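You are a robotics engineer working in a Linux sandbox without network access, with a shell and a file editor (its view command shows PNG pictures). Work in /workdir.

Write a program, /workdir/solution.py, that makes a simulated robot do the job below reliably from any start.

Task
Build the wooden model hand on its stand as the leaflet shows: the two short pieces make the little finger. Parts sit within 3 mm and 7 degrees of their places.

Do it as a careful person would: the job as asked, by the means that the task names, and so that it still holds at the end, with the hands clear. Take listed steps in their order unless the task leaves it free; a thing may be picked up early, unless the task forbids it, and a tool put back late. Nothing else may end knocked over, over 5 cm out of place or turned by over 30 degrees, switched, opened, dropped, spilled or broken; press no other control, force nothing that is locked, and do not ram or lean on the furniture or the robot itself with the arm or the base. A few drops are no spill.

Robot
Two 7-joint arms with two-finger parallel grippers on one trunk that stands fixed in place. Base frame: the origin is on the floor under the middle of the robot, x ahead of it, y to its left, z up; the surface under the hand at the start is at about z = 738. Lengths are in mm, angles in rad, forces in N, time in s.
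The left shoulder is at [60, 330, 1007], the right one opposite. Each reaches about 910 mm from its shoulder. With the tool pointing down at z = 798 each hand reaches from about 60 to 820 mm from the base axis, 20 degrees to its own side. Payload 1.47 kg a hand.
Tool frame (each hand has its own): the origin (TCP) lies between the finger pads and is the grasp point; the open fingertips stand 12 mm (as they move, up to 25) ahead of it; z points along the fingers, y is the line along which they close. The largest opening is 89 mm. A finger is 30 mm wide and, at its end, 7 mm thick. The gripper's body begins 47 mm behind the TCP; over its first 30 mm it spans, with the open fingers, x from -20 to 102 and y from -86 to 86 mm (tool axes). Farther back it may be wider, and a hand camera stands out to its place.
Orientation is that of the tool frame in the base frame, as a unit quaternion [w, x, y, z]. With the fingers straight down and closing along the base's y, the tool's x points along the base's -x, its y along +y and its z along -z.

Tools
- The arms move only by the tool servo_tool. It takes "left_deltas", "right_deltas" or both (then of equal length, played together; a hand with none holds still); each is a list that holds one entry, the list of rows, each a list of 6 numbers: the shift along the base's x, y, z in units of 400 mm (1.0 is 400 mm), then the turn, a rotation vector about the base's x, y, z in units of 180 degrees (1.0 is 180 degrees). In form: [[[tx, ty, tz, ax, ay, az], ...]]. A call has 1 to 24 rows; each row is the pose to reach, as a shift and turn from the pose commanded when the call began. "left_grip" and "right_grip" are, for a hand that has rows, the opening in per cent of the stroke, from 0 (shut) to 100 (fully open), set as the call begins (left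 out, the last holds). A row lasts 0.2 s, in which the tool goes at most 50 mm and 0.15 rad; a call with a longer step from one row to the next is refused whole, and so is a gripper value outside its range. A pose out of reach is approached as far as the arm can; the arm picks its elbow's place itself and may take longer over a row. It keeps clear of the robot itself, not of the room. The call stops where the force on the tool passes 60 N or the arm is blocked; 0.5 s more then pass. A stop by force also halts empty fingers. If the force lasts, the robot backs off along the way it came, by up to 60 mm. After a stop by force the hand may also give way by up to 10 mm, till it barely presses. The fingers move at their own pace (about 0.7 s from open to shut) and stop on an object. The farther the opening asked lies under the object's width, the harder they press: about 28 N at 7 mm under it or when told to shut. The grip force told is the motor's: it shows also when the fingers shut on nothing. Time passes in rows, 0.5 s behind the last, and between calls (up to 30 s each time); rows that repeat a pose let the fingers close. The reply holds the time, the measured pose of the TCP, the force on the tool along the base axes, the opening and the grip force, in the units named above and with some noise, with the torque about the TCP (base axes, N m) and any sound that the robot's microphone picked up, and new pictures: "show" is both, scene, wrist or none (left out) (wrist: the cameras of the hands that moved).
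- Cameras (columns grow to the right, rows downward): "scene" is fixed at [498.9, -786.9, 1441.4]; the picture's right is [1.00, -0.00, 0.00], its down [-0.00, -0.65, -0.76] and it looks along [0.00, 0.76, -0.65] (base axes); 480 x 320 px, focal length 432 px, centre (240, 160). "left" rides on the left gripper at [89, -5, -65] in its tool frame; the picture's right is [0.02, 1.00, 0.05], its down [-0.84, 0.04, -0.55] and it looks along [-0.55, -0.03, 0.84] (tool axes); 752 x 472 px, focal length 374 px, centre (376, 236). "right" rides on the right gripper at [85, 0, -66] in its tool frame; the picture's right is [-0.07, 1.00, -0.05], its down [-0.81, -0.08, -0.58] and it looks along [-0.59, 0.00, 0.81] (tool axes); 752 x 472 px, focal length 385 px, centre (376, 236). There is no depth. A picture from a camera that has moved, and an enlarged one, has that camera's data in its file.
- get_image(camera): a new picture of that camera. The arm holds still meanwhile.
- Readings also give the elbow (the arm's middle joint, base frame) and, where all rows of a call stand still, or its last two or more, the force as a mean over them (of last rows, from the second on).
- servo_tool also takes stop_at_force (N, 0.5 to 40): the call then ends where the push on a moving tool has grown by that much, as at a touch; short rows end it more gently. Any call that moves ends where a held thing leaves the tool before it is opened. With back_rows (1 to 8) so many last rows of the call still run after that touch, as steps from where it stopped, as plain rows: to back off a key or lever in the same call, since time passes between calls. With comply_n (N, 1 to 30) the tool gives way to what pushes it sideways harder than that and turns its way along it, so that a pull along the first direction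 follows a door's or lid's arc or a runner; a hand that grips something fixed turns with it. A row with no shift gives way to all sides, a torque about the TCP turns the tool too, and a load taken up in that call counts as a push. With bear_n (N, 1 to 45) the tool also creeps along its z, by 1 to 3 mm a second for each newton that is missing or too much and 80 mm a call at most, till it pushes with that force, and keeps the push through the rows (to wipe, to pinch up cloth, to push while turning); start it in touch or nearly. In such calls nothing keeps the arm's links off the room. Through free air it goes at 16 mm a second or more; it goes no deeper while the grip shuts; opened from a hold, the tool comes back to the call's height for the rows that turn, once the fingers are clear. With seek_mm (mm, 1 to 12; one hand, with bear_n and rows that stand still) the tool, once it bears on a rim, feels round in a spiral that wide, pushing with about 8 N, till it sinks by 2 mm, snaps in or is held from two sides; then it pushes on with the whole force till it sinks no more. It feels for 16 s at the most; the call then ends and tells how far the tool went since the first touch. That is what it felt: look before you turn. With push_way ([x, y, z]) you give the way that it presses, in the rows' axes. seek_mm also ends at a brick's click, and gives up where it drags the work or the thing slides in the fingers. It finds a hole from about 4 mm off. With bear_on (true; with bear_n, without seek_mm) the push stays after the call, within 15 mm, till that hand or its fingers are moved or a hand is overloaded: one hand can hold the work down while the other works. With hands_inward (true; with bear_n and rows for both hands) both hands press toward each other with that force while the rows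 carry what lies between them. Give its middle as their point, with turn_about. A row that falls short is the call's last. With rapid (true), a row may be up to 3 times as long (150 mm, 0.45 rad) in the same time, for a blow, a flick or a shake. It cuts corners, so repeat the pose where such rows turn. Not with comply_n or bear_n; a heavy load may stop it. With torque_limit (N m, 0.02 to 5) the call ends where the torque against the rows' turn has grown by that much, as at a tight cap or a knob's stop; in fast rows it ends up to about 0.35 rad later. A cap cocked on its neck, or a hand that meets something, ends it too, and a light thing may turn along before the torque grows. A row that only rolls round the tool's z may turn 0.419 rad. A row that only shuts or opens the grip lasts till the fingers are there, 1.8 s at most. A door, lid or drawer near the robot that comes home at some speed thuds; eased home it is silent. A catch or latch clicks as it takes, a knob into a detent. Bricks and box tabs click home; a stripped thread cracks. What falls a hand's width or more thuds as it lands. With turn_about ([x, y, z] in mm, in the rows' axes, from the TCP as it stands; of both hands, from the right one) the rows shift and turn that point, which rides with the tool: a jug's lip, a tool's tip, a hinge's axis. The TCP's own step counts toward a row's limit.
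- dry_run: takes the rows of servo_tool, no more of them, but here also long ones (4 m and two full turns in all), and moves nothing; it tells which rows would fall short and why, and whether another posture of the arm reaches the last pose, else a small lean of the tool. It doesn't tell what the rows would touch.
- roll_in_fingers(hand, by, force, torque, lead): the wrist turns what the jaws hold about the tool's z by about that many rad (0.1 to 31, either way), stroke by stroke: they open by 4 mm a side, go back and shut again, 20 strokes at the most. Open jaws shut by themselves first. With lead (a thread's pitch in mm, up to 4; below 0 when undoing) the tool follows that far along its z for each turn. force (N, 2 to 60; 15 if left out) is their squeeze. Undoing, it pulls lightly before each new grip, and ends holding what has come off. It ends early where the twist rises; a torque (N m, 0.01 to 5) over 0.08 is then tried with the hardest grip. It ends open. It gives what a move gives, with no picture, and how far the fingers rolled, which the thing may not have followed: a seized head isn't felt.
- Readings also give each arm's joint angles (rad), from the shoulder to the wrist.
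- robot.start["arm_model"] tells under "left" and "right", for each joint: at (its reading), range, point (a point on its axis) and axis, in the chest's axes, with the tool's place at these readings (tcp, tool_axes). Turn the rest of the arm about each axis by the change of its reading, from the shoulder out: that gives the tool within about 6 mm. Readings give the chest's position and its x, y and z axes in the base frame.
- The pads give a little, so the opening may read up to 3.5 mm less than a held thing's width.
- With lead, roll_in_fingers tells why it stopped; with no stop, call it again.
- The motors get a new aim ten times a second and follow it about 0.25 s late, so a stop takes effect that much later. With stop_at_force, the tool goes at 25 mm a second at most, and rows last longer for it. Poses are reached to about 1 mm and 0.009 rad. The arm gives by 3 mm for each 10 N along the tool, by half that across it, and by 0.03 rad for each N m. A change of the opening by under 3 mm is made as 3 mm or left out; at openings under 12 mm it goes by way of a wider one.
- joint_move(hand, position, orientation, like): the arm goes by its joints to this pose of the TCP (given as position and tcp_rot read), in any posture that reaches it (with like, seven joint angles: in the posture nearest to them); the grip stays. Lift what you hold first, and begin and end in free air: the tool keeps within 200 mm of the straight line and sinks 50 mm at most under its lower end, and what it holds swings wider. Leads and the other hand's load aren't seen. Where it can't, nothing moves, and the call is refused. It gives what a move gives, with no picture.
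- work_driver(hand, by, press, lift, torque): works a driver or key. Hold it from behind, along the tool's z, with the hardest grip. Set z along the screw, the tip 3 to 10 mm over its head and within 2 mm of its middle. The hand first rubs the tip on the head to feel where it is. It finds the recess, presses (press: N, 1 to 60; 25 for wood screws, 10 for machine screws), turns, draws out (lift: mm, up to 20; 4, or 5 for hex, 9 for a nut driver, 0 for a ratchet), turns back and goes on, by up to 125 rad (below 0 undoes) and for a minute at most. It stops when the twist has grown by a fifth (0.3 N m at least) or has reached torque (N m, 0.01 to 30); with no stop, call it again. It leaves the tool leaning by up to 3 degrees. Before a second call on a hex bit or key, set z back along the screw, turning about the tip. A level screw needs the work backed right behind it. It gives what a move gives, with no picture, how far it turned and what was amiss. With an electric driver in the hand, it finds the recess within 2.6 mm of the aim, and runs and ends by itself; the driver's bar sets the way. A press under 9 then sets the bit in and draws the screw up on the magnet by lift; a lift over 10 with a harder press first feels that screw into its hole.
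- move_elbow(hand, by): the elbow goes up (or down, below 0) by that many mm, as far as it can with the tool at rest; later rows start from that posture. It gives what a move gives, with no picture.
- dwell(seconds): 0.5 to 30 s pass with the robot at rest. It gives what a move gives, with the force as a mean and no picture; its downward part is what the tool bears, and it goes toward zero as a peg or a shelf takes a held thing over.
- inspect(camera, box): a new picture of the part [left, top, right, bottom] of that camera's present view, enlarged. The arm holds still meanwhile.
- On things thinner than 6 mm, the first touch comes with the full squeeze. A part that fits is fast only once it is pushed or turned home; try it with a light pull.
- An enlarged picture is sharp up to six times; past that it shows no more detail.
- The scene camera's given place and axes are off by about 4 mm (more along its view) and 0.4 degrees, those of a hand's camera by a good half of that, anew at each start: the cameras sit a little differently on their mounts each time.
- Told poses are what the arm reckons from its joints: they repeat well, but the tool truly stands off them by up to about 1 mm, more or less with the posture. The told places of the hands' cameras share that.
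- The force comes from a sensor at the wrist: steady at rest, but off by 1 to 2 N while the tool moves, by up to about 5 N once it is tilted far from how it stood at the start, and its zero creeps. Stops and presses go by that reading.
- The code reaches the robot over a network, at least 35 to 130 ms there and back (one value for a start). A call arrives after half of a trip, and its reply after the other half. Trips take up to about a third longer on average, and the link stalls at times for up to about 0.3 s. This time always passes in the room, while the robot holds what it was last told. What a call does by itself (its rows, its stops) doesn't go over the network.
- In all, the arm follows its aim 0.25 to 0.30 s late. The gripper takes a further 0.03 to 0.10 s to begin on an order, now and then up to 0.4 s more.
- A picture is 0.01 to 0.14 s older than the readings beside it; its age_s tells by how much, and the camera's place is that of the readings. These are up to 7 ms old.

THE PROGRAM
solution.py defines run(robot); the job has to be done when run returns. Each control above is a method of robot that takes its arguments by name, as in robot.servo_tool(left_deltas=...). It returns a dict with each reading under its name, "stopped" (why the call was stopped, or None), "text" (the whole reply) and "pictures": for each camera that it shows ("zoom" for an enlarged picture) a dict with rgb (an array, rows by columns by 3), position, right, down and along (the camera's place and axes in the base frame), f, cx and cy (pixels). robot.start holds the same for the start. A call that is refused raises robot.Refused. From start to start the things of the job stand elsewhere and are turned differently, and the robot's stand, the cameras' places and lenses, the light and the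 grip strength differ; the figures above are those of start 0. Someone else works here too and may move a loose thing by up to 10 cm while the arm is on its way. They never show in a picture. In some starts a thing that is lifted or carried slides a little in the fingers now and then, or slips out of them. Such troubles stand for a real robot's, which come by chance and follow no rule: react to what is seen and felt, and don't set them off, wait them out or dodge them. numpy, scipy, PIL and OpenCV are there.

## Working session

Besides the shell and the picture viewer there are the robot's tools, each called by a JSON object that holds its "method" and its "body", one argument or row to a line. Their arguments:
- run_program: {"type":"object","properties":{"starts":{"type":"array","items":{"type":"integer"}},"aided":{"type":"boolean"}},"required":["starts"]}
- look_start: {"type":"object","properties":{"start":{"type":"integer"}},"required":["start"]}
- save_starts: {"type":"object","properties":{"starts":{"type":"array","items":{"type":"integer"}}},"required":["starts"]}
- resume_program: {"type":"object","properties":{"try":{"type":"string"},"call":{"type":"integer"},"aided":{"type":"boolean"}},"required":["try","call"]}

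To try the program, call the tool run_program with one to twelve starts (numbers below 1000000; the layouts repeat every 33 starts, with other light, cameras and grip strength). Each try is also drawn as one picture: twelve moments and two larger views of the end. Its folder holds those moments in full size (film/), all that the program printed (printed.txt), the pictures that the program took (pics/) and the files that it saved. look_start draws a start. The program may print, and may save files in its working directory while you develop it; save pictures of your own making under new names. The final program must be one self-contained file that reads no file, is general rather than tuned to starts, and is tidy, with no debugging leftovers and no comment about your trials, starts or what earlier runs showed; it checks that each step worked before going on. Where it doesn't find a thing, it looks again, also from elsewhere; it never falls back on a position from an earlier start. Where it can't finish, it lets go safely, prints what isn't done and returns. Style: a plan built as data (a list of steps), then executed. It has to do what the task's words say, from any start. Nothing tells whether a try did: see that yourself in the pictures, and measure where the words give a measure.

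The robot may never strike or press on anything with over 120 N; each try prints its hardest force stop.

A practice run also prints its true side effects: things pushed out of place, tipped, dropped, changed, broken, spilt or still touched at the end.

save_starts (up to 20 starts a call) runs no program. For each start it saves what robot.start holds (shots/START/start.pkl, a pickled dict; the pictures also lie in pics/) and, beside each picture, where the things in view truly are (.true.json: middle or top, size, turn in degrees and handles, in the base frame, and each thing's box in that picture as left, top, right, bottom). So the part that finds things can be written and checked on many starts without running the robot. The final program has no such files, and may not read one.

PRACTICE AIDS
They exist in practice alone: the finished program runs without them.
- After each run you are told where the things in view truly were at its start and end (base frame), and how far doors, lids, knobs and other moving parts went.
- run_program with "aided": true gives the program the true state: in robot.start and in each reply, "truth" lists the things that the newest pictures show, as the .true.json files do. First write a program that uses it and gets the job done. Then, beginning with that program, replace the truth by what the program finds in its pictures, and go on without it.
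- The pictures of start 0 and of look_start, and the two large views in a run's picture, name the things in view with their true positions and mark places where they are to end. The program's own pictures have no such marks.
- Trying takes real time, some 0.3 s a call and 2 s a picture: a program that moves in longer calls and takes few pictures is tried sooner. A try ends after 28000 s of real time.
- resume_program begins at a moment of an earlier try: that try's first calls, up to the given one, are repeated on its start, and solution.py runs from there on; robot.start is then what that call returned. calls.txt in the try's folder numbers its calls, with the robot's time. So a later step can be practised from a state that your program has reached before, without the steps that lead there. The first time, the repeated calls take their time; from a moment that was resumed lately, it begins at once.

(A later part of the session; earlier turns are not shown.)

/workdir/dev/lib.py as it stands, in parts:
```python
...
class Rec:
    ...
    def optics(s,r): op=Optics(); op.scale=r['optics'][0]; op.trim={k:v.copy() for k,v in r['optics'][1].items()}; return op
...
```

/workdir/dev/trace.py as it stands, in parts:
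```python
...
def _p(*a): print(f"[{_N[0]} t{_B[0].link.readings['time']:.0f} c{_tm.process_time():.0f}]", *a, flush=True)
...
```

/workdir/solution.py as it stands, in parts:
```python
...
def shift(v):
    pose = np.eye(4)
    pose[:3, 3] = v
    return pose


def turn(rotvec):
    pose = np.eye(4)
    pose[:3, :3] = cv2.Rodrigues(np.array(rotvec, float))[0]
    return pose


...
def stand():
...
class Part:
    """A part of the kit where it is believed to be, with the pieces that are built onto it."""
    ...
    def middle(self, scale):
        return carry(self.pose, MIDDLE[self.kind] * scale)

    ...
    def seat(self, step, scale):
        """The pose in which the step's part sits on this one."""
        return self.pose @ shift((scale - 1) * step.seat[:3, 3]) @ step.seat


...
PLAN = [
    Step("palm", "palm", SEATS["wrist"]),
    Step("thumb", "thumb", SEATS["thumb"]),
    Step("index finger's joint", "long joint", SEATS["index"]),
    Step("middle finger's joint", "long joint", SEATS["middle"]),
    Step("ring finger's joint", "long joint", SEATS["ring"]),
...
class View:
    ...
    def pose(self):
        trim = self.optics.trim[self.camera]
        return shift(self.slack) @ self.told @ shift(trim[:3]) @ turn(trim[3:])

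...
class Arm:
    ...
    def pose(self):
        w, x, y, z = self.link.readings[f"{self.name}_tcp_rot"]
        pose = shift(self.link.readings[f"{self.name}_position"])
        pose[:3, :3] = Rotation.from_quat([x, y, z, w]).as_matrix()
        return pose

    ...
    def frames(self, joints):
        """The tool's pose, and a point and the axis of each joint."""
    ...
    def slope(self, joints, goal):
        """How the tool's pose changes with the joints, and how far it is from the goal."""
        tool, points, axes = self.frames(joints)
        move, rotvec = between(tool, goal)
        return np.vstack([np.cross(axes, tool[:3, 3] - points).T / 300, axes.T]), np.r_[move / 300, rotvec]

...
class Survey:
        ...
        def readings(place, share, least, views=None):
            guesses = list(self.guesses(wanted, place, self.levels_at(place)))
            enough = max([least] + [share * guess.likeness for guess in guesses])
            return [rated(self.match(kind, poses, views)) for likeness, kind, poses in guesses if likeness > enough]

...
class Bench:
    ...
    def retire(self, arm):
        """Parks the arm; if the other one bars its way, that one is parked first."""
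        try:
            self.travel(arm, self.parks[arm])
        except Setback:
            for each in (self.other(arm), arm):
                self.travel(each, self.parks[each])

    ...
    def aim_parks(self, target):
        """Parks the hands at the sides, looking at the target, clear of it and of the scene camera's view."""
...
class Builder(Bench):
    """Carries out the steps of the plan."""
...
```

View /workdir/runs/038_start520/film.png

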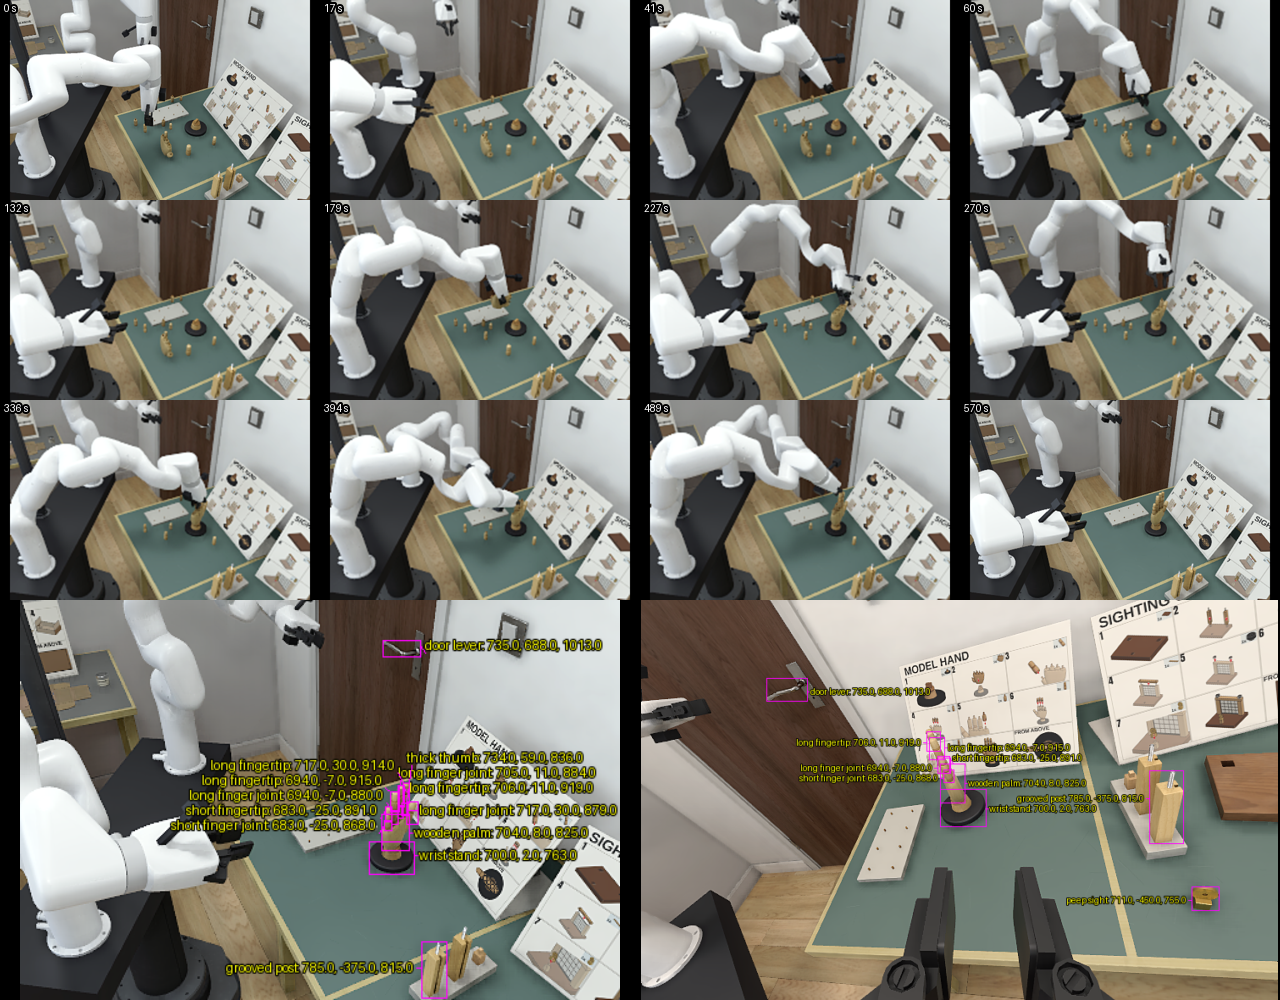

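{"method": "run_program", "body": {
  "starts": [522,523,524,525,526,527,528,529,530,531,532]
}}

```text
start 522: the program ran to its end; ended at 538 s after 451 calls; force stops 0; side effects: none; picture: runs/039_start522/film.png
truly, at the start (base frame, mm): wrist stand middle [575.0, 240.0, 780.0], turned -40.0 degrees; wooden palm middle [720.0, 61.0, 797.0], turned -125.0 degrees; long finger joint middle [405.0, 447.0, 773.0], turned 17.0 degrees; long fingertip middle [682.0, 152.0, 774.0], turned -162.0 degrees; long finger joint middle [470.0, 172.0, 773.0], turned -49.0 degrees; long fingertip middle [330.0, 231.0, 774.0], turned -103.0 degrees; long finger joint middle [387.0, 249.0, 785.0], turned 156.0 degrees; long fingertip middle [614.0, 68.0, 774.0], turned -58.0 degrees; short finger joint middle [539.0, 350.0, 767.0], turned 87.0 degrees; short fingertip middle [303.0, 279.0, 767.0], turned -167.0 degrees; thick thumb middle [485.0, 139.0, 777.0], turned -24.0 degrees; peg board middle [434.0, 327.0, 758.0], turned -32.0 degrees; door lever middle [360.0, 949.0, 1029.0], turned to -0.0 degrees (shut 0.0, open 40.0); grooved post middle [851.0, 23.0, 831.0], turned -20.0 degrees
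truly, at the end (base frame, mm): wrist stand middle [603.0, 282.0, 780.0], turned -42.0 degrees; wooden palm middle [608.0, 277.0, 845.0], turned 138.0 degrees; long finger joint middle [594.0, 290.0, 901.0], turned 141.0 degrees; long fingertip middle [682.0, 152.0, 774.0], turned -162.0 degrees; long finger joint middle [611.0, 275.0, 905.0], turned 104.0 degrees; long fingertip middle [330.0, 231.0, 774.0], turned -103.0 degrees; long finger joint middle [628.0, 260.0, 900.0], turned -55.0 degrees; long fingertip middle [614.0, 68.0, 774.0], turned -58.0 degrees; short finger joint middle [539.0, 350.0, 767.0], turned 87.0 degrees; short fingertip middle [303.0, 279.0, 767.0], turned -167.0 degrees; thick thumb middle [654.0, 236.0, 856.0], turned 32.0 degrees; peg board middle [434.0, 327.0, 758.0], turned -32.0 degrees; leaflet middle [743.0, 462.0, 883.0], turned -29.0 degrees; grooved post middle [851.0, 23.0, 831.0], turned -20.0 degrees; grooved post middle [872.0, 81.0, 831.0], turned -20.0 degrees
truly, parts that move: door lever turns from 0 (shut) to 40 (open) degrees: -0 at the start, -0 to -0 on the way, -0 at the end; light switch rocker turns from -7 (shut) to 7 (open) degrees: 7 at the start, 7 to 7 on the way, 7 at the end
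nt_move was refused: it found no way there; nothing moved
little finger's joint: joint_move was refused: it found no way there; nothing moved
little finger's joint: joint_move was refused: it found no way there; nothing moved
little finger's joint: joint_move was refused: it found no way there; nothing moved
little finger's joint: joint_move was refused: it found no way there; nothing moved
little finger's joint: joint_move was refused: it found no way there; nothing moved
little finger's joint: joint_move was refused: it found no way there; nothing moved
little finger's joint: joint_move was refused: it found no way there; nothing moved
little finger's joint: joint_move was refused: it found no way there; nothing moved
little finger's joint: joint_move was refused: it found no way there; nothing moved
little finger's joint: joint_move was refused: it found no way there; nothing moved
little finger's joint: joint_move was refused: it found no way there; nothing moved
little finger's joint: joint_move was refused: it found no way there; nothing moved
little finger's joint: joint_move was refused: it found no way there; nothing moved
little finger's joint: joint_move was refused: it found no way there; nothing moved
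little finger's joint: joint_move was refused: it found no way there; nothing moved
little finger's joint: joint_move was refused: it found no way there; nothing moved
little finger's joint: joint_move was refused: it found no way there; nothing moved
little finger's joint: joint_move was refused: it found no way there; nothing moved
little finger's joint: joint_move was refused: it found no way there; nothing moved
little finger's joint: joint_move was refused: it found no way there; nothing moved
little finger's joint: joint_move was refused: it found no way there; nothing moved
little finger's joint: joint_move was refused: it found no way there; nothing moved
little finger's joint: joint_move was refused: it found no way there; nothing moved
little finger's joint: joint_move was refused: it found no way there; nothing moved
little finger's joint: joint_move was refused: it found no way there; nothing moved
little finger's joint: joint_move was refused: it found no way there; nothing moved
little finger's joint: joint_move was refused: it found no way there; nothing moved
joint_move was refused: it found no way there; nothing moved
Not done: little finger's joint, index finger's tip, middle finger's tip, ring finger's tip, little finger's tip

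start 523: the program ran to its end; ended at 595 s after 382 calls; force stops 0; side effects: none; picture: runs/039_start523/film.png
truly, at the start (base frame, mm): wrist stand middle [716.0, -100.0, 771.0], turned 77.0 degrees; wooden palm middle [717.0, -372.0, 787.0], turned 86.0 degrees; long finger joint middle [624.0, -279.0, 764.0], turned -159.0 degrees; long fingertip middle [572.0, -101.0, 765.0], turned 139.0 degrees; long finger joint middle [444.0, -84.0, 764.0], turned -21.0 degrees; long fingertip middle [598.0, 174.0, 765.0], turned -6.0 degrees; long finger joint middle [745.0, -214.0, 764.0], turned -126.0 degrees; long fingertip middle [628.0, 117.0, 765.0], turned 24.0 degrees; short finger joint middle [693.0, -308.0, 758.0], turned 174.0 degrees; short fingertip middle [501.0, -72.0, 770.0], turned -165.0 degrees; thick thumb middle [584.0, -187.0, 768.0], turned 51.0 degrees; peg board middle [539.0, 15.0, 750.0], turned -52.0 degrees
truly, at the end (base frame, mm): wrist stand middle [716.0, -100.0, 771.0], turned 77.0 degrees; wooden palm middle [717.0, -93.0, 831.0], turned -102.0 degrees; long finger joint middle [714.0, -110.0, 884.0], turned -81.0 degrees; long fingertip middle [714.0, -110.0, 919.0], turned 173.0 degrees; long finger joint middle [722.0, -69.0, 883.0], turned -34.0 degrees; long fingertip middle [722.0, -69.0, 918.0], turned -47.0 degrees; long finger joint middle [718.0, -90.0, 888.0], turned -62.0 degrees; long fingertip middle [718.0, -89.0, 923.0], turned 58.0 degrees; short finger joint middle [709.0, -131.0, 873.0], turned -109.0 degrees; short fingertip middle [709.0, -130.0, 896.0], turned -132.0 degrees; thick thumb middle [729.0, -36.0, 842.0], turned 32.0 degrees; door lever middle [650.0, 640.0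, 1022.0], turned to -0.0 degrees (shut 0.0, open 40.0); door middle [453.0, 851.0, 1000.0], turned to 0.0 degrees (shut 0.0, open 100.0)
truly, parts that move: door lever turns from 0 (shut) to 40 (open) degrees: -0 at the start, -0 to -0 on the way, -0 at the end; door turns from 0 (shut) to 100 (open) degrees: 0 at the start, 0 to 0 on the way, 0 at the end
The hand is built.

start 524: the program ran to its end; ended at 728 s after 457 calls; force stops 0; side effects: none; picture: runs/039_start524/film.png
truly, at the start (base frame, mm): wrist stand middle [586.0, 7.0, 775.0], turned 141.0 degrees; wooden palm middle [717.0, -214.0, 791.0], turned -159.0 degrees; long finger joint middle [684.0, -9.0, 768.0], turned -91.0 degrees; long fingertip middle [455.0, -45.0, 769.0], turned -165.0 degrees; long finger joint middle [615.0, -101.0, 768.0], turned 30.0 degrees; long fingertip middle [549.0, -96.0, 769.0], turned -32.0 degrees; long finger joint middle [569.0, -131.0, 768.0], turned -49.0 degrees; long fingertip middle [331.0, 130.0, 769.0], turned -150.0 degrees; short finger joint middle [566.0, 245.0, 774.0], turned -56.0 degrees; short fingertip middle [522.0, 258.0, 774.0], turned -133.0 degrees; thick thumb middle [823.0, -83.0, 772.0], turned -177.0 degrees; peg board middle [516.0, 228.0, 754.0], turned -49.0 degrees; peep sight middle [729.0, -358.0, 766.0], turned -61.0 degrees; grooved post middle [804.0, -252.0, 828.0], turned -46.0 degrees; leaflet middle [842.0, 130.0, 873.0], turned -40.0 degrees
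truly, at the end (base frame, mm): wrist stand middle [586.0, 6.0, 775.0], turned 141.0 degrees; wooden palm middle [591.0, 2.0, 835.0], turned 141.0 degrees; long finger joint middle [577.0, 13.0, 887.0], turned -70.0 degrees; long fingertip middle [577.0, 13.0, 922.0], turned -25.0 degrees; long finger joint middle [610.0, -13.0, 886.0], turned 110.0 degrees; long fingertip middle [594.0, 0.0, 925.0], turned 108.0 degrees; long finger joint middle [593.0, 0.0, 891.0], turned 93.0 degrees; long fingertip middle [609.0, -13.0, 921.0], turned -130.0 degrees; short finger joint middle [561.0, 26.0, 876.0], turned -52.0 degrees; short fingertip middle [562.0, 27.0, 898.0], turned -158.0 degrees; thick thumb middle [635.0, -35.0, 845.0], turned 101.0 degrees; door lever middle [494.0, 746.0, 1026.0], turned to -0.0 degrees (shut 0.0, open 40.0); peg board middle [516.0, 228.0, 754.0], turned -49.0 degrees
truly, parts that move: door lever turns from 0 (shut) to 40 (open) degrees: -0 at the start, -0 to -0 on the way, -0 at the end
ring finger's tip: the long tip is no longer in the fingers
The hand is built.

start 525: the program ran to its end; ended at 487 s after 359 calls; force stops 0; side effects: none; picture: runs/039_start525/film.png
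truly, at the start (base frame, mm): wrist stand middle [534.0, -98.0, 767.0], turned -75.0 degrees; wooden palm middle [527.0, -229.0, 784.0], turned 29.0 degrees; long finger joint middle [577.0, 98.0, 772.0], turned -45.0 degrees; long fingertip middle [351.0, 195.0, 761.0], turned -39.0 degrees; long finger joint middle [445.0, 131.0, 772.0], turned 124.0 degrees; long fingertip middle [351.0, 115.0, 761.0], turned -72.0 degrees; long finger joint middle [453.0, 173.0, 772.0], turned 167.0 degrees; long fingertip middle [479.0, 53.0, 761.0], turned 15.0 degrees; short finger joint middle [351.0, -188.0, 754.0], turned 107.0 degrees; short fingertip middle [308.0, 178.0, 755.0], turned -45.0 degrees; thick thumb middle [400.0, -182.0, 764.0], turned 96.0 degrees; grooved post middle [527.0, -396.0, 819.0], turned -95.0 degrees; grooved post middle [465.0, -390.0, 819.0], turned -95.0 degrees; sight stem middle [588.0, -401.0, 768.0], turned -95.0 degrees; post holder middle [527.0, -396.0, 747.0], turned -95.0 degrees; peg board middle [488.0, 132.0, 746.0], turned -83.0 degrees
truly, at the end (base frame, mm): wrist stand middle [534.0, -98.0, 767.0], turned -75.0 degrees; wooden palm middle [536.0, -105.0, 829.0], turned 105.0 degrees; long finger joint middle [531.0, -87.0, 883.0], turned -16.0 degrees; long fingertip middle [542.0, -130.0, 917.0], turned 5.0 degrees; long finger joint middle [542.0, -130.0, 882.0], turned -177.0 degrees; long fingertip middle [531.0, -87.0, 918.0], turned -27.0 degrees; long finger joint middle [537.0, -109.0, 887.0], turned -112.0 degrees; long fingertip middle [538.0, -108.0, 922.0], turned 74.0 degrees; short finger joint middle [527.0, -67.0, 871.0], turned -178.0 degrees; short fingertip middle [527.0, -67.0, 894.0], turned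 -1.0 degrees; thick thumb middle [551.0, -162.0, 840.0], turned 161.0 degrees; grooved post middle [465.0, -390.0, 819.0], turned -95.0 degrees; grooved post middle [527.0, -396.0, 819.0], turned -95.0 degrees; peep sight middle [356.0, -486.0, 759.0], turned -74.0 degrees; post holder middle [527.0, -396.0, 747.0], turned -95.0 degrees; top rail middle [371.0, -591.0, 744.0], turned -131.0 degrees
The hand is built.

start 526: the program ran to its end; ended at 624 s after 427 calls; force stops 0; side effects: none; picture: runs/039_start526/film.png
truly, at the start (base frame, mm): wrist stand middle [367.0, 166.0, 770.0], turned -137.0 degrees; wooden palm middle [858.0, 142.0, 788.0], turned 53.0 degrees; long finger joint middle [698.0, 255.0, 762.0], turned 57.0 degrees; long fingertip middle [584.0, 339.0, 746.0], turned -128.0 degrees; long finger joint middle [514.0, 166.0, 762.0], turned 58.0 degrees; long fingertip middle [420.0, 381.0, 763.0], turned -74.0 degrees; long finger joint middle [536.0, 224.0, 762.0], turned -44.0 degrees; long fingertip middle [735.0, 199.0, 763.0], turned 122.0 degrees; short finger joint middle [511.0, 476.0, 756.0], turned -115.0 degrees; short fingertip middle [643.0, 63.0, 757.0], turned 82.0 degrees; thick thumb middle [544.0, 76.0, 767.0], turned -171.0 degrees; peg board middle [470.0, 324.0, 747.0], turned -32.0 degrees; leaflet middle [790.0, 424.0, 864.0], turned -29.0 degrees
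truly, at the end (base frame, mm): wrist stand middle [367.0, 166.0, 770.0], turned -137.0 degrees; wooden palm middle [373.0, 171.0, 837.0], turned -137.0 degrees; long finger joint middle [393.0, 189.0, 895.0], turned -76.0 degrees; long fingertip middle [393.0, 189.0, 933.0], turned 163.0 degrees; long finger joint middle [376.0, 173.0, 900.0], turned -64.0 degrees; long fingertip middle [376.0, 173.0, 938.0], turned 149.0 degrees; long finger joint middle [359.0, 157.0, 896.0], turned -168.0 degrees; long fingertip middle [359.0, 157.0, 934.0], turned -1.0 degrees; short finger joint middle [342.0, 141.0, 883.0], turned 55.0 degrees; short fingertip middle [342.0, 141.0, 908.0], turned -26.0 degrees; thick thumb middle [420.0, 214.0, 849.0], turned -93.0 degrees; peg board middle [470.0, 324.0, 747.0], turned -32.0 degrees
truly, parts that move: light switch rocker turns from -7 (shut) to 7 (open) degrees: 7 at the start, 7 to 7 on the way, 7 at the end
The hand is built.

start 527: the program ran to its end; ended at 451 s after 358 calls; force stops 0; side effects: none; picture: runs/039_start527/film.png
truly, at the start (base frame, mm): wrist stand middle [591.0, -113.0, 771.0], turned -160.0 degrees; wooden palm middle [368.0, -216.0, 787.0], turned 93.0 degrees; long finger joint middle [443.0, -43.0, 763.0], turned 119.0 degrees; long fingertip middle [545.0, 34.0, 776.0], turned 161.0 degrees; long finger joint middle [419.0, 126.0, 763.0], turned 151.0 degrees; long fingertip middle [503.0, 89.0, 776.0], turned -170.0 degrees; long finger joint middle [605.0, 173.0, 763.0], turned -94.0 degrees; long fingertip middle [378.0, -99.0, 764.0], turned 32.0 degrees; short finger joint middle [540.0, 187.0, 757.0], turned 8.0 degrees; short fingertip middle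 [584.0, 54.0, 770.0], turned 124.0 degrees; thick thumb middle [578.0, -249.0, 768.0], turned 54.0 degrees; grooved post middle [450.0, -341.0, 823.0], turned -156.0 degrees; grooved post middle [475.0, -397.0, 823.0], turned -156.0 degrees; peg board middle [572.0, 40.0, 750.0], turned -113.0 degrees; peep sight middle [335.0, -377.0, 763.0], turned -60.0 degrees; post holder middle [475.0, -397.0, 751.0], turned -156.0 degrees
truly, at the end (base frame, mm): wrist stand middle [593.0, -112.0, 771.0], turned -160.0 degrees; wooden palm middle [586.0, -115.0, 832.0], turned 19.0 degrees; long finger joint middle [583.0, -116.0, 890.0], turned 108.0 degrees; long fingertip middle [603.0, -109.0, 922.0], turned 150.0 degrees; long finger joint middle [563.0, -123.0, 885.0], turned 126.0 degrees; long fingertip middle [563.0, -123.0, 921.0], turned 163.0 degrees; long finger joint middle [603.0, -109.0, 886.0], turned -119.0 degrees; long fingertip middle [583.0, -116.0, 926.0], turned 20.0 degrees; short finger joint middle [623.0, -102.0, 874.0], turned -19.0 degrees; short fingertip middle [624.0, -102.0, 898.0], turned 113.0 degrees; thick thumb middle [531.0, -134.0, 843.0], turned 35.0 degrees; grooved post middle [475.0, -397.0, 823.0], turned -156.0 degrees; grooved post middle [450.0, -341.0, 823.0], turned -156.0 degrees; sight stem middle [501.0, -454.0, 772.0], turned -156.0 degrees; post holder middle [475.0, -397.0, 751.0], turned -156.0 degrees; peep sight middle [335.0, -377.0, 763.0], turned -60.0 degrees
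The hand is built.

start 528: the program ran to its end; ended at 491 s after 353 calls; force stops 0; side effects: none; picture: runs/039_start528/film.png
truly, at the start (base frame, mm): wrist stand middle [641.0, -176.0, 770.0], turned 92.0 degrees; wooden palm middle [710.0, -268.0, 788.0], turned 46.0 degrees; long finger joint middle [393.0, -69.0, 762.0], turned -94.0 degrees; long fingertip middle [478.0, -163.0, 764.0], turned -6.0 degrees; long finger joint middle [473.0, 99.0, 762.0], turned 154.0 degrees; long fingertip middle [585.0, 161.0, 764.0], turned 152.0 degrees; long finger joint middle [637.0, -52.0, 762.0], turned 53.0 degrees; long fingertip middle [585.0, 16.0, 776.0], turned -32.0 degrees; short finger joint middle [466.0, -107.0, 756.0], turned 127.0 degrees; short fingertip middle [431.0, 66.0, 757.0], turned -150.0 degrees; thick thumb middle [536.0, -39.0, 780.0], turned 70.0 degrees; peg board middle [516.0, 6.0, 748.0], turned -69.0 degrees; grooved post middle [736.0, -408.0, 820.0], turned -64.0 degrees
truly, at the end (base frame, mm): wrist stand middle [641.0, -176.0, 770.0], turned 92.0 degrees; wooden palm middle [641.0, -184.0, 837.0], turned 90.0 degrees; long finger joint middle [641.0, -187.0, 900.0], turned -35.0 degrees; long fingertip middle [642.0, -164.0, 934.0], turned 70.0 degrees; long finger joint middle [641.0, -211.0, 894.0], turned -161.0 degrees; long fingertip middle [642.0, -210.0, 933.0], turned 167.0 degrees; long finger joint middle [641.0, -164.0, 895.0], turned 114.0 degrees; long fingertip middle [641.0, -187.0, 938.0], turned 28.0 degrees; short finger joint middle [641.0, -141.0, 883.0], turned -158.0 degrees; short fingertip middle [641.0, -141.0, 908.0], turned -149.0 degrees; thick thumb middle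 [641.0, -247.0, 849.0], turned 136.0 degrees; door lever middle [693.0, 612.0, 1018.0], turned to -0.0 degrees (shut 0.0, open 40.0); grooved post middle [736.0, -408.0, 820.0], turned -64.0 degrees; door middle [533.0, 853.0, 996.0], turned to 0.0 degrees (shut 0.0, open 100.0)
truly, parts that move: door turns from 0 (shut) to 100 (open) degrees: 0 at the start, 0 to 0 on the way, 0 at the end; door lever turns from 0 (shut) to 40 (open) degrees: -0 at the start, -0 to -0 on the way, -0 at the end
The hand is built.

start 529: the program ran to its end; ended at 588 s after 404 calls; force stops 0; side effects: none; picture: runs/039_start529/film.png
truly, at the start (base frame, mm): wrist stand middle [583.0, -74.0, 769.0], turned 137.0 degrees; wooden palm middle [808.0, -209.0, 786.0], turned -64.0 degrees; long finger joint middle [641.0, -185.0, 761.0], turned -13.0 degrees; long fingertip middle [612.0, 256.0, 762.0], turned -70.0 degrees; long finger joint middle [446.0, -55.0, 761.0], turned 114.0 degrees; long fingertip middle [647.0, 87.0, 762.0], turned 178.0 degrees; long finger joint middle [455.0, 181.0, 761.0], turned 26.0 degrees; long fingertip middle [738.0, -139.0, 762.0], turned -29.0 degrees; short finger joint middle [526.0, -2.0, 754.0], turned 14.0 degrees; short fingertip middle [487.0, 204.0, 755.0], turned -9.0 degrees; thick thumb middle [739.0, 9.0, 765.0], turned -178.0 degrees; peg board middle [527.0, 101.0, 746.0], turned -54.0 degrees
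truly, at the end (base frame, mm): wrist stand middle [583.0, -74.0, 769.0], turned 137.0 degrees; wooden palm middle [578.0, -69.0, 835.0], turned -43.0 degrees; long finger joint middle [575.0, -66.0, 898.0], turned -70.0 degrees; long fingertip middle [557.0, -51.0, 931.0], turned -97.0 degrees; long finger joint middle [558.0, -51.0, 893.0], turned 118.0 degrees; long fingertip middle [575.0, -67.0, 936.0], turned 166.0 degrees; long finger joint middle [592.0, -82.0, 894.0], turned -59.0 degrees; long fingertip middle [592.0, -82.0, 932.0], turned -86.0 degrees; short finger joint middle [609.0, -97.0, 881.0], turned -74.0 degrees; short fingertip middle [610.0, -97.0, 906.0], turned -96.0 degrees; thick thumb middle [531.0, -26.0, 847.0], turned -170.0 degrees; door lever middle [697.0, 703.0, 1016.0], turned to -0.0 degrees (shut 0.0, open 40.0)
truly, parts that move: door lever turns from 0 (shut) to 40 (open) degrees: -0 at the start, -0 to -0 on the way, -0 at the end
The hand is built.

start 530: the program ran to its end; ended at 563 s after 375 calls; force stops 0; side effects: none; picture: runs/039_start530/film.png
truly, at the start (base frame, mm): wrist stand middle [666.0, 29.0, 775.0], turned 101.0 degrees; wooden palm middle [604.0, -194.0, 792.0], turned 148.0 degrees; long finger joint middle [571.0, 237.0, 768.0], turned 137.0 degrees; long fingertip middle [457.0, 32.0, 769.0], turned -73.0 degrees; long finger joint middle [698.0, 173.0, 780.0], turned 153.0 degrees; long fingertip middle [462.0, 128.0, 769.0], turned 166.0 degrees; long finger joint middle [575.0, -125.0, 768.0], turned -128.0 degrees; long fingertip middle [539.0, -60.0, 769.0], turned -107.0 degrees; short finger joint middle [502.0, -144.0, 762.0], turned 136.0 degrees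; short fingertip middle [782.0, -95.0, 762.0], turned -110.0 degrees; thick thumb middle [592.0, -304.0, 772.0], turned -110.0 degrees; grooved post middle [662.0, -363.0, 827.0], turned -66.0 degrees; grooved post middle [719.0, -338.0, 827.0], turned -66.0 degrees; peep sight middle [576.0, -403.0, 766.0], turned -105.0 degrees; post holder middle [719.0, -338.0, 755.0], turned -66.0 degrees; sight stem middle [775.0, -313.0, 776.0], turned -66.0 degrees
truly, at the end (base frame, mm): wrist stand middle [666.0, 29.0, 775.0], turned 101.0 degrees; wooden palm middle [667.0, 21.0, 838.0], turned 101.0 degrees; long finger joint middle [672.0, -4.0, 892.0], turned 147.0 degrees; long fingertip middle [664.0, 40.0, 928.0], turned -123.0 degrees; long finger joint middle [664.0, 40.0, 893.0], turned 88.0 degrees; long fingertip middle [668.0, 18.0, 932.0], turned 146.0 degrees; long finger joint middle [668.0, 18.0, 897.0], turned -163.0 degrees; long fingertip middle [672.0, -4.0, 927.0], turned -81.0 degrees; short finger joint middle [660.0, 61.0, 881.0], turned 102.0 degrees; short fingertip middle [660.0, 60.0, 904.0], turned 155.0 degrees; thick thumb middle [678.0, -37.0, 849.0], turned -19.0 degrees; grooved post middle [662.0, -363.0, 827.0], turned -66.0 degrees; peep sight middle [576.0, -403.0, 766.0], turned -105.0 degrees; grooved post middle [719.0, -338.0, 827.0], turned -66.0 degrees; top rail middle [600.0, -557.0, 752.0], turned -72.0 degrees; post holder middle [719.0, -338.0, 755.0], turned -66.0 degrees
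The hand is built.

start 531: the program ran to its end; ended at 640 s after 414 calls; force stops 0; side effects: none; picture: runs/039_start531/film.png
truly, at the start (base frame, mm): wrist stand middle [626.0, -78.0, 767.0], turned 95.0 degrees; wooden palm middle [816.0, -179.0, 782.0], turned -96.0 degrees; long finger joint middle [574.0, 128.0, 771.0], turned 175.0 degrees; long fingertip middle [641.0, 336.0, 744.0], turned 47.0 degrees; long finger joint middle [552.0, 10.0, 759.0], turned 167.0 degrees; long fingertip middle [471.0, -34.0, 760.0], turned -100.0 degrees; long finger joint middle [517.0, 46.0, 771.0], turned -50.0 degrees; long fingertip middle [517.0, -12.0, 760.0], turned 1.0 degrees; short finger joint middle [638.0, 139.0, 754.0], turned -15.0 degrees; short fingertip middle [699.0, 88.0, 754.0], turned 124.0 degrees; thick thumb middle [712.0, 12.0, 764.0], turned 29.0 degrees; peg board middle [520.0, 102.0, 746.0], turned -46.0 degrees
truly, at the end (base frame, mm): wrist stand middle [626.0, -78.0, 767.0], turned 95.0 degrees; wooden palm middle [626.0, -71.0, 827.0], turned -85.0 degrees; long finger joint middle [626.0, -68.0, 884.0], turned 108.0 degrees; long fingertip middle [624.0, -47.0, 914.0], turned 140.0 degrees; long finger joint middle [628.0, -89.0, 880.0], turned -52.0 degrees; long fingertip middle [628.0, -89.0, 915.0], turned 145.0 degrees; long finger joint middle [624.0, -47.0, 879.0], turned -89.0 degrees; long fingertip middle [626.0, -68.0, 918.0], turned -129.0 degrees; short finger joint middle [630.0, -110.0, 868.0], turned 52.0 degrees; short fingertip middle [630.0, -110.0, 891.0], turned -140.0 degrees; thick thumb middle [621.0, -14.0, 837.0], turned 17.0 degrees; door lever middle [649.0,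 734.0, 1017.0], turned to -0.0 degrees (shut 0.0, open 40.0)
truly, parts that move: door lever turns from 0 (shut) to 40 (open) degrees: -0 at the start, -0 to -0 on the way, -0 at the end
The hand is built.

start 532: the program ran to its end; ended at 753 s after 477 calls; force stops 0; side effects: none; picture: runs/039_start532/film.png
truly, at the start (base frame, mm): wrist stand middle [587.0, -46.0, 762.0], turned -64.0 degrees; wooden palm middle [705.0, -323.0, 778.0], turned -169.0 degrees; long finger joint middle [473.0, -10.0, 755.0], turned -165.0 degrees; long fingertip middle [428.0, 96.0, 767.0], turned 26.0 degrees; long finger joint middle [663.0, -190.0, 755.0], turned -18.0 degrees; long fingertip middle [499.0, -47.0, 756.0], turned -65.0 degrees; long finger joint middle [638.0, -127.0, 755.0], turned 128.0 degrees; long fingertip middle [381.0, 76.0, 756.0], turned 18.0 degrees; short finger joint middle [752.0, -140.0, 749.0], turned 169.0 degrees; short fingertip middle [510.0, -189.0, 749.0], turned 81.0 degrees; thick thumb middle [415.0, -57.0, 759.0], turned -172.0 degrees; peg board middle [515.0, 116.0, 741.0], turned -48.0 degrees
truly, at the end (base frame, mm): wrist stand middle [587.0, -46.0, 762.0], turned -64.0 degrees; wooden palm middle [584.0, -40.0, 822.0], turned -64.0 degrees; long finger joint middle [573.0, -18.0, 873.0], turned -155.0 degrees; long fingertip middle [591.0, -56.0, 909.0], turned -82.0 degrees; long finger joint middle [583.0, -37.0, 878.0], turned -98.0 degrees; long fingertip middle [574.0, -19.0, 908.0], turned -69.0 degrees; long finger joint middle [591.0, -56.0, 874.0], turned 78.0 degrees; long fingertip middle [583.0, -37.0, 912.0], turned -91.0 degrees; short finger joint middle [601.0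, -74.0, 863.0], turned -64.0 degrees; short fingertip middle [600.0, -74.0, 885.0], turned 1.0 degrees; thick thumb middle [559.0, 11.0, 832.0], turned 174.0 degrees; door lever middle [722.0, 668.0, 1013.0], turned to -0.0 degrees (shut 0.0, open 40.0); grooved post middle [762.0, -396.0, 815.0], turned -63.0 degrees; peep sight middle [688.0, -488.0, 753.0], turned -87.0 degrees
truly, parts that move: door lever turns from 0 (shut) to 40 (open) degrees: -0 at the start, -0 to -0 on the way, -0 at the end
little finger's joint: the short joint is no longer in the fingers
The hand is built.
```

```bash
cd /workdir && head -5 runs/039_start522/printed.txt; awk '{printf "%s:%s:%s ", $1,$2,substr($4,1,5)} END{print ""}' runs/039_start522/calls.txt | tr ' ' '\n' | sed -n '225,285p' | tr '\n' ' '; echo; tail -3 runs/039_start522/calls.txt; ls runs/039_start522/pics | tail -8; ls runs/039_start522/film
```

```text
palm: the stand is no longer where it was
little finger's joint: joint_move was refused: it found no way there; nothing moved
little finger's joint: joint_move was refused: it found no way there; nothing moved
little finger's joint: joint_move was refused: it found no way there; nothing moved
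little finger's joint: joint_move was refused: it found no way there; nothing moved
225:376.5:inspe 226:376.6:inspe 227:376.6:inspe 228:377.9:servo 229:381.4:servo 230:381.5:inspe 231:382.9:servo 232:385.3:servo 233:389.1:joint 234:389.1:inspe 235:389.2:inspe 236:389.2:inspe 237:390.5:servo 238:393.7:servo 239:393.7:inspe 240:393.8:inspe 241:393.9:inspe 242:395.8:servo 243:398.0:servo 244:399.2:servo 245:400.1:servo 246:400.2:inspe 247:400.3:inspe 248:400.3:inspe 249:404.4:joint 250:407.9:joint 251:407.9:inspe 252:408.0:inspe 253:408.0:inspe 254:409.9:servo 255:412.9:servo 256:414.7:servo 257:416.8:servo 258:416.9:inspe 259:416.9:inspe 260:417.0:inspe 261:417.3:inspe 262:417.4:inspe 263:417.5:inspe 264:422.5:servo 265:429.4:joint  
263 417.5 s inspect
264 422.5 s servo_tool
265 429.4 s joint_move
293_zoom.json
293_zoom.png
294_zoom.json
294_zoom.png
295_zoom.json
295_zoom.png
296_zoom.json
296_zoom.png
00_0s.png
01_24s.png
02_43s.png
03_67s.png
04_113s.png
05_144s.png
06_199s.png
07_259s.png
08_310s.png
09_383s.png
10_453s.png
11_538s.png
```

View /workdir/runs/039_start522/film.png

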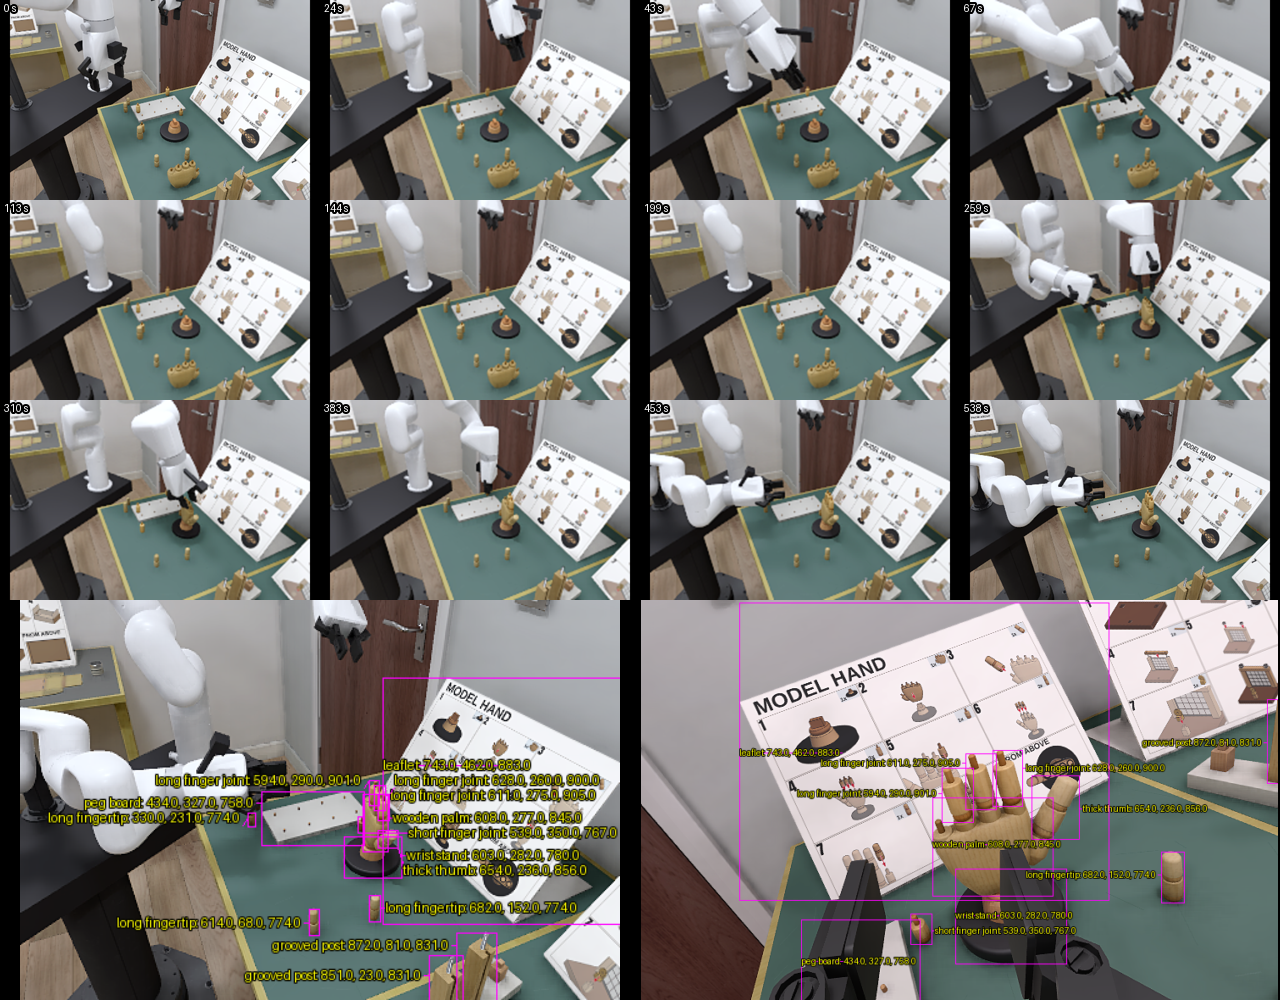

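```bash
cd /workdir && cat > dev/diag.py <<'E'
def _run(robot):
    b = Builder(robot); b.table = 747.0
    b.stand = Part('stand', shift([603, 282, 747.]) @ turn(np.radians(138) * Z)); b.optics.scale = 1.03
    b.hand = Part('palm', b.stand.seat(PLAN[0], 1.03), PLAN[1:5])
    b.aim_parks(b.stand.middle(b.scale))
    a = b.arms['right']
    _p('joints', a.joints, 'limits', a.limits.T, 'park', b.parks[a], 'tcp', a.pose[:3, 3], 'elbow', b.link.readings['right_elbow'])
    _p('model', a.frames(a.joints)[0][:3, 3], a.frames(a.joints)[1])
    for j in np.linspace(a.joints, b.parks[a], 9): _p(j, a.frames(j)[0][:3, 3], np.linalg.svd(a.slope(j, a.pose)[0], compute_uv=False)[-1].round(3))
    try: b.retire(a)
    except Setback as e: _p('SETBACK', e)
    _p('joints', a.joints)
E
cat src/[a-h]_*.py dev/trace.py dev/diag.py > solution.py
```

```text
(no output)
```

{"method": "resume_program", "body": {
  "try": "039_start522",
  "call": 265
}}

```text
start 522: the program ran to its end; ended at 431 s after 9 calls; force stops 0; side effects: none; picture: runs/040_start522/film.png
truly, at the start (base frame, mm): wrist stand middle [575.0, 240.0, 780.0], turned -40.0 degrees; wooden palm middle [720.0, 61.0, 797.0], turned -125.0 degrees; long finger joint middle [405.0, 447.0, 773.0], turned 17.0 degrees; long fingertip middle [682.0, 152.0, 774.0], turned -162.0 degrees; long finger joint middle [470.0, 172.0, 773.0], turned -49.0 degrees; long fingertip middle [330.0, 231.0, 774.0], turned -103.0 degrees; long finger joint middle [387.0, 249.0, 785.0], turned 156.0 degrees; long fingertip middle [614.0, 68.0, 774.0], turned -58.0 degrees; short finger joint middle [539.0, 350.0, 767.0], turned 87.0 degrees; short fingertip middle [303.0, 279.0, 767.0], turned -167.0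 degrees; thick thumb middle [485.0, 139.0, 777.0], turned -24.0 degrees; peg board middle [434.0, 327.0, 758.0], turned -32.0 degrees; door lever middle [360.0, 949.0, 1029.0], turned to -0.0 degrees (shut 0.0, open 40.0); grooved post middle [851.0, 23.0, 831.0], turned -20.0 degrees
truly, at the end (base frame, mm): wrist stand middle [603.0, 282.0, 780.0], turned -42.0 degrees; wooden palm middle [608.0, 277.0, 845.0], turned 138.0 degrees; long finger joint middle [594.0, 290.0, 901.0], turned 141.0 degrees; long fingertip middle [682.0, 152.0, 774.0], turned -162.0 degrees; long finger joint middle [611.0, 275.0, 905.0], turned 104.0 degrees; long fingertip middle [330.0, 231.0, 774.0], turned -103.0 degrees; long finger joint middle [628.0, 260.0, 900.0], turned -55.0 degrees; long fingertip middle [614.0, 68.0, 774.0], turned -58.0 degrees; short finger joint middle [539.0, 350.0, 767.0], turned 87.0 degrees; thick thumb middle [654.0, 236.0, 856.0], turned 32.0 degrees; peg board middle [434.0, 327.0, 758.0], turned -32.0 degrees; leaflet middle [743.0, 462.0, 883.0], turned -29.0 degrees; grooved post middle [851.0, 23.0, 831.0], turned -20.0 degrees; grooved post middle [872.0, 81.0, 831.0], turned -20.0 degrees
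truly, parts that move: door lever turns from 0 (shut) to 40 (open) degrees: -0 at the start, -0 to -0 on the way, -0 at the end
```

```bash
cd /workdir && grep -v '^$' runs/040_start522/printed.txt | cut -c1-300 | head -50
```

```text
[0 t428 c2] joints [ 2.02  1.84 -1.51  2.25  0.19 -0.99  1.96] limits [[-2.93 -1.9  -2.93  0.72 -2.93 -1.54 -2.93]
 [ 2.93  1.94  2.93  2.75  2.93  2.99  2.93]] park [-0.79 -0.19 -0.05  2.35  1.25  1.92 -1.86] tcp [459.9 169.  945.1] elbow [-16.1, -54.0, 926.0]
[0 t428 c2] model [459.68 169.99 945.2 ] [[  60.   -329.9  1006.8 ]
 [  60.   -329.9  1006.8 ]
 [ -63.38  -75.89  928.64]
 [ -15.91  -53.71  925.72]
 [ 334.49  -55.86  949.78]
 [ 334.49  -55.86  949.78]
 [ 352.03   65.87  941.8 ]]
[0 t428 c2] [ 2.02  1.84 -1.51  2.25  0.19 -0.99  1.96] [459.68 169.99 945.2 ] 0.385
[0 t428 c2] [ 1.67  1.59 -1.33  2.27  0.32 -0.63  1.48] [646.43 -86.9  922.63] 0.355
[0 t428 c2] [ 1.32  1.33 -1.15  2.28  0.46 -0.26  1.  ] [ 653.57 -353.52  836.57] 0.337
[0 t428 c2] [ 0.97  1.08 -0.96  2.29  0.59  0.1   0.53] [ 542.62 -497.21  731.84] 0.33
[0 t428 c2] [ 0.62  0.83 -0.78  2.3   0.72  0.46  0.05] [ 437.33 -493.4   668.29] 0.355
[0 t428 c2] [ 0.26  0.57 -0.6   2.32  0.86  0.83 -0.43] [ 411.7  -420.87  689.21] 0.426
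[0 t428 c2] [-0.09  0.32 -0.42  2.33  0.99  1.19 -0.91] [ 442.19 -370.12  798.78] 0.436
[0 t428 c2] [-0.44  0.06 -0.23  2.34  1.12  1.56 -1.38] [ 457.73 -364.97  961.12] 0.457
[0 t428 c2] [-0.79 -0.19 -0.05  2.35  1.25  1.92 -1.86] [ 420.08 -366.97 1120.54] 0.491
[0 t428 c2]   REFUSED joint_move was refused: it found no way there; nothing moved right [459.9, 169.0, 945.1] [2.023, 1.841, -1.513, 2.253, 0.192, -0.993, 1.96] [356.51 131.83 947.  ] [ 2.43  1.82 -1.41  2.61  0.2  -0.95  1.97]
[0 t428 c2]   REFUSED joint_move was refused: it found no way there; nothing moved right [459.9, 169.0, 945.1] [2.023, 1.841, -1.513, 2.253, 0.192, -0.993, 1.96] [405.76 155.87 945.82] [ 2.22  1.83 -1.46  2.43  0.19 -0.97  1.97]
[0 t428 c2]   REFUSED joint_move was refused: it found no way there; nothing moved right [459.9, 169.0, 945.1] [2.023, 1.841, -1.513, 2.253, 0.192, -0.993, 1.96] [432.26 164.24 945.56] [ 2.12  1.84 -1.49  2.34  0.19 -0.98  1.96]
[0 t428 c3]   REFUSED joint_move was refused: it found no way there; nothing moved right [459.9, 169.0, 945.1] [2.023, 1.841, -1.513, 2.253, 0.192, -0.993, 1.96] [356.51 131.83 947.  ] [ 2.43  1.82 -1.41  2.61  0.2  -0.95  1.97]
[0 t428 c3]   REFUSED joint_move was refused: it found no way there; nothing moved right [459.9, 169.0, 945.1] [2.023, 1.841, -1.513, 2.253, 0.192, -0.993, 1.96] [405.76 155.87 945.82] [ 2.22  1.83 -1.46  2.43  0.19 -0.97  1.97]
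[0 t428 c3]   REFUSED joint_move was refused: it found no way there; nothing moved right [459.9, 169.0, 945.1] [2.023, 1.841, -1.513, 2.253, 0.192, -0.993, 1.96] [432.26 164.24 945.56] [ 2.12  1.84 -1.49  2.34  0.19 -0.98  1.96]
[0 t428 c3] SETBACK joint_move was refused: it found no way there; nothing moved
[0 t428 c3] joints [ 2.02  1.84 -1.51  2.25  0.19 -0.99  1.96]
[0 t428 c3] END
```

```bash
cd /workdir && cat dev/sim.py | head -60; grep -h "REFUSED" runs/02[0-9]_*/printed.txt runs/03[0-3]_*/printed.txt | wc -l; grep -l -E "^[a-z].*was refused" runs/0[23]*/printed.txt | while read f; do echo $f $(grep -c -E "^[a-z].*was refused" $f); done
```

```text
# kinematic dry run of the plan on stored worlds: sim.py [-v] L...
import os; os.environ['OMP_NUM_THREADS']=os.environ['OPENBLAS_NUM_THREADS']='1'
exec(open('/workdir/dev/lib.py').read()); cv2.setNumThreads(1)
class Fake:
    class Refused(Exception): pass
    def __init__(s,b): s.b=b; s.r=dict(b.link.readings,stopped=None); s.start=b.link.robot.start; s.n=0; s.width=0; s.lim=1
    def set(s,a,j):
        T=a.frames(j)[0]; x,y,z,w=Rotation.from_matrix(T[:3,:3]).as_quat()
        s.r={**s.r,a.name+'_position':T[:3,3],a.name+'_tcp_rot':[w,x,y,z],a.name+'_joint angles':j}; return s.r
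    def joint_move(s,hand,position,orientation,like): s.n+=1; return s.set(s.b.arms[hand],np.array(like))
    def servo_tool(s,**k):
        for a in s.b.arms.values():
            if a.name+'_deltas' in k:
                row=np.array(k[a.name+'_deltas'][0][-1]); goal=nudged(a.frames(a.joints)[0],row[:3]*400,row[3:]*np.pi); j=a.joints
                for _ in range(12):
                    J,e=a.slope(j,goal); d=J.T@np.linalg.solve(J@J.T+1e-4*np.eye(6),e); j=j+d*min(1,.1/max(abs(d).max(),1e-9))
                s.set(a,j)
            if a.name+'_grip' in k: s.r={**s.r,a.name+'_opening':k[a.name+'_grip']*STROKE/100 or s.width-1}
        return s.r
def dry(b,verbose=False,steps=None):
    f=b.link.robot=Fake(b); log=[]; b.close_up=lambda *a:[]; b.check_unmoved=lambda *a:None; b.identify=lambda *a:None; b.review=lambda:None
    def loc(p,*a): p.support=1; return p
    b.locate=loc; cnt=[0]
    def look(w):
        cnt[0]+=1
        if cnt[0]>1: raise KeyError('survey')
    b.take_stock=look
    b.sight=lambda arm,reach,step,c=0:aligned(arm.held,(b.hand or b.stand).seat(step,b.scale) if step else reach.place.pose,arm.held.kind=='palm')
    b.press_home=lambda arm,goal,*a:not arm.slide(goal@arm.grip.tool)
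    pick,put=b.pick,b.put
    def pk(m):
        f.width=m.grip.width; log.append(f"{m.arm.name[0]}{np.degrees(np.arccos(-m.grip.tool[2,2])):.0f}{'p' if m.grip.width<8 else ''}{'_' if m.part.pose[2,2]<.7 else ''}/{m.cost:.1f}"); pick(m)
        if verbose: print(m.part.kind,m.arm.name,m.take.tool[:3,3],m.take.tool[:3,2],'grip',m.grip.tool[:3,3],m.grip.tool[:3,2],np.array([m.grip.cost,m.take.cost,m.give.cost]),m.give.tool[:3,2],round(time.process_time()-t0,1))
    def pt(arm,reach,step=None):
        if reach.place.lift<LIFT: log[-1]+='s'
        if not step: log[-1]+='>REST' if reach.place.pose[2,2]>.7 else '>LAY'
        return put(arm,reach,step)
    def ps(m):
        log.append(f"PUSH{m.arm.name[0]}{(m.take.place.up[:2]*m.take.place.lift).round()}")
        try: push(m)
        except Setback as e:
            if 'pushed' not in str(e): raise
        m.part.pose=nudged(m.part.pose,m.take.place.up*m.take.place.lift)
    push=b.push; b.push=ps; b.inland=np.ones(GRID_SIZE,bool) if b.inland is None else b.inland
    deliver=b.deliver
    def dl(arm,step):
        p=arm.held
        try: deliver(arm,step)
        except BadGrip:
            log[-1]+='>LETGO'; p.pose=nudged(p.pose,(b.table-p.points(SKIN,b.scale)[:,2].min())*Z); b.loose.append(p)
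    b.deliver=dl
    b.pick,b.put=pk,pt; t0=time.process_time()
    if not b.parks:
        b.aim_parks(b.stand.middle(b.scale))
        for a,j in b.parks.items(): b.link.readings=f.set(a,j); a.set_opening(14)
    try: b.execute(); ok=not b.undone(); b.park()
    except (KeyError,Setback) as e: ok=False
    return f"{'ok  ' if ok else 'FAIL'} {time.process_time()-t0:.0f}s j{f.n} "+' '.join(log)
if __name__=='__main__':
    for L in [a for a in sys.argv[1:] if a!='-v']: print(L,dry(world(int(L)),'-v' in sys.argv),flush=True)
50
runs/039_start522/printed.txt 31
```

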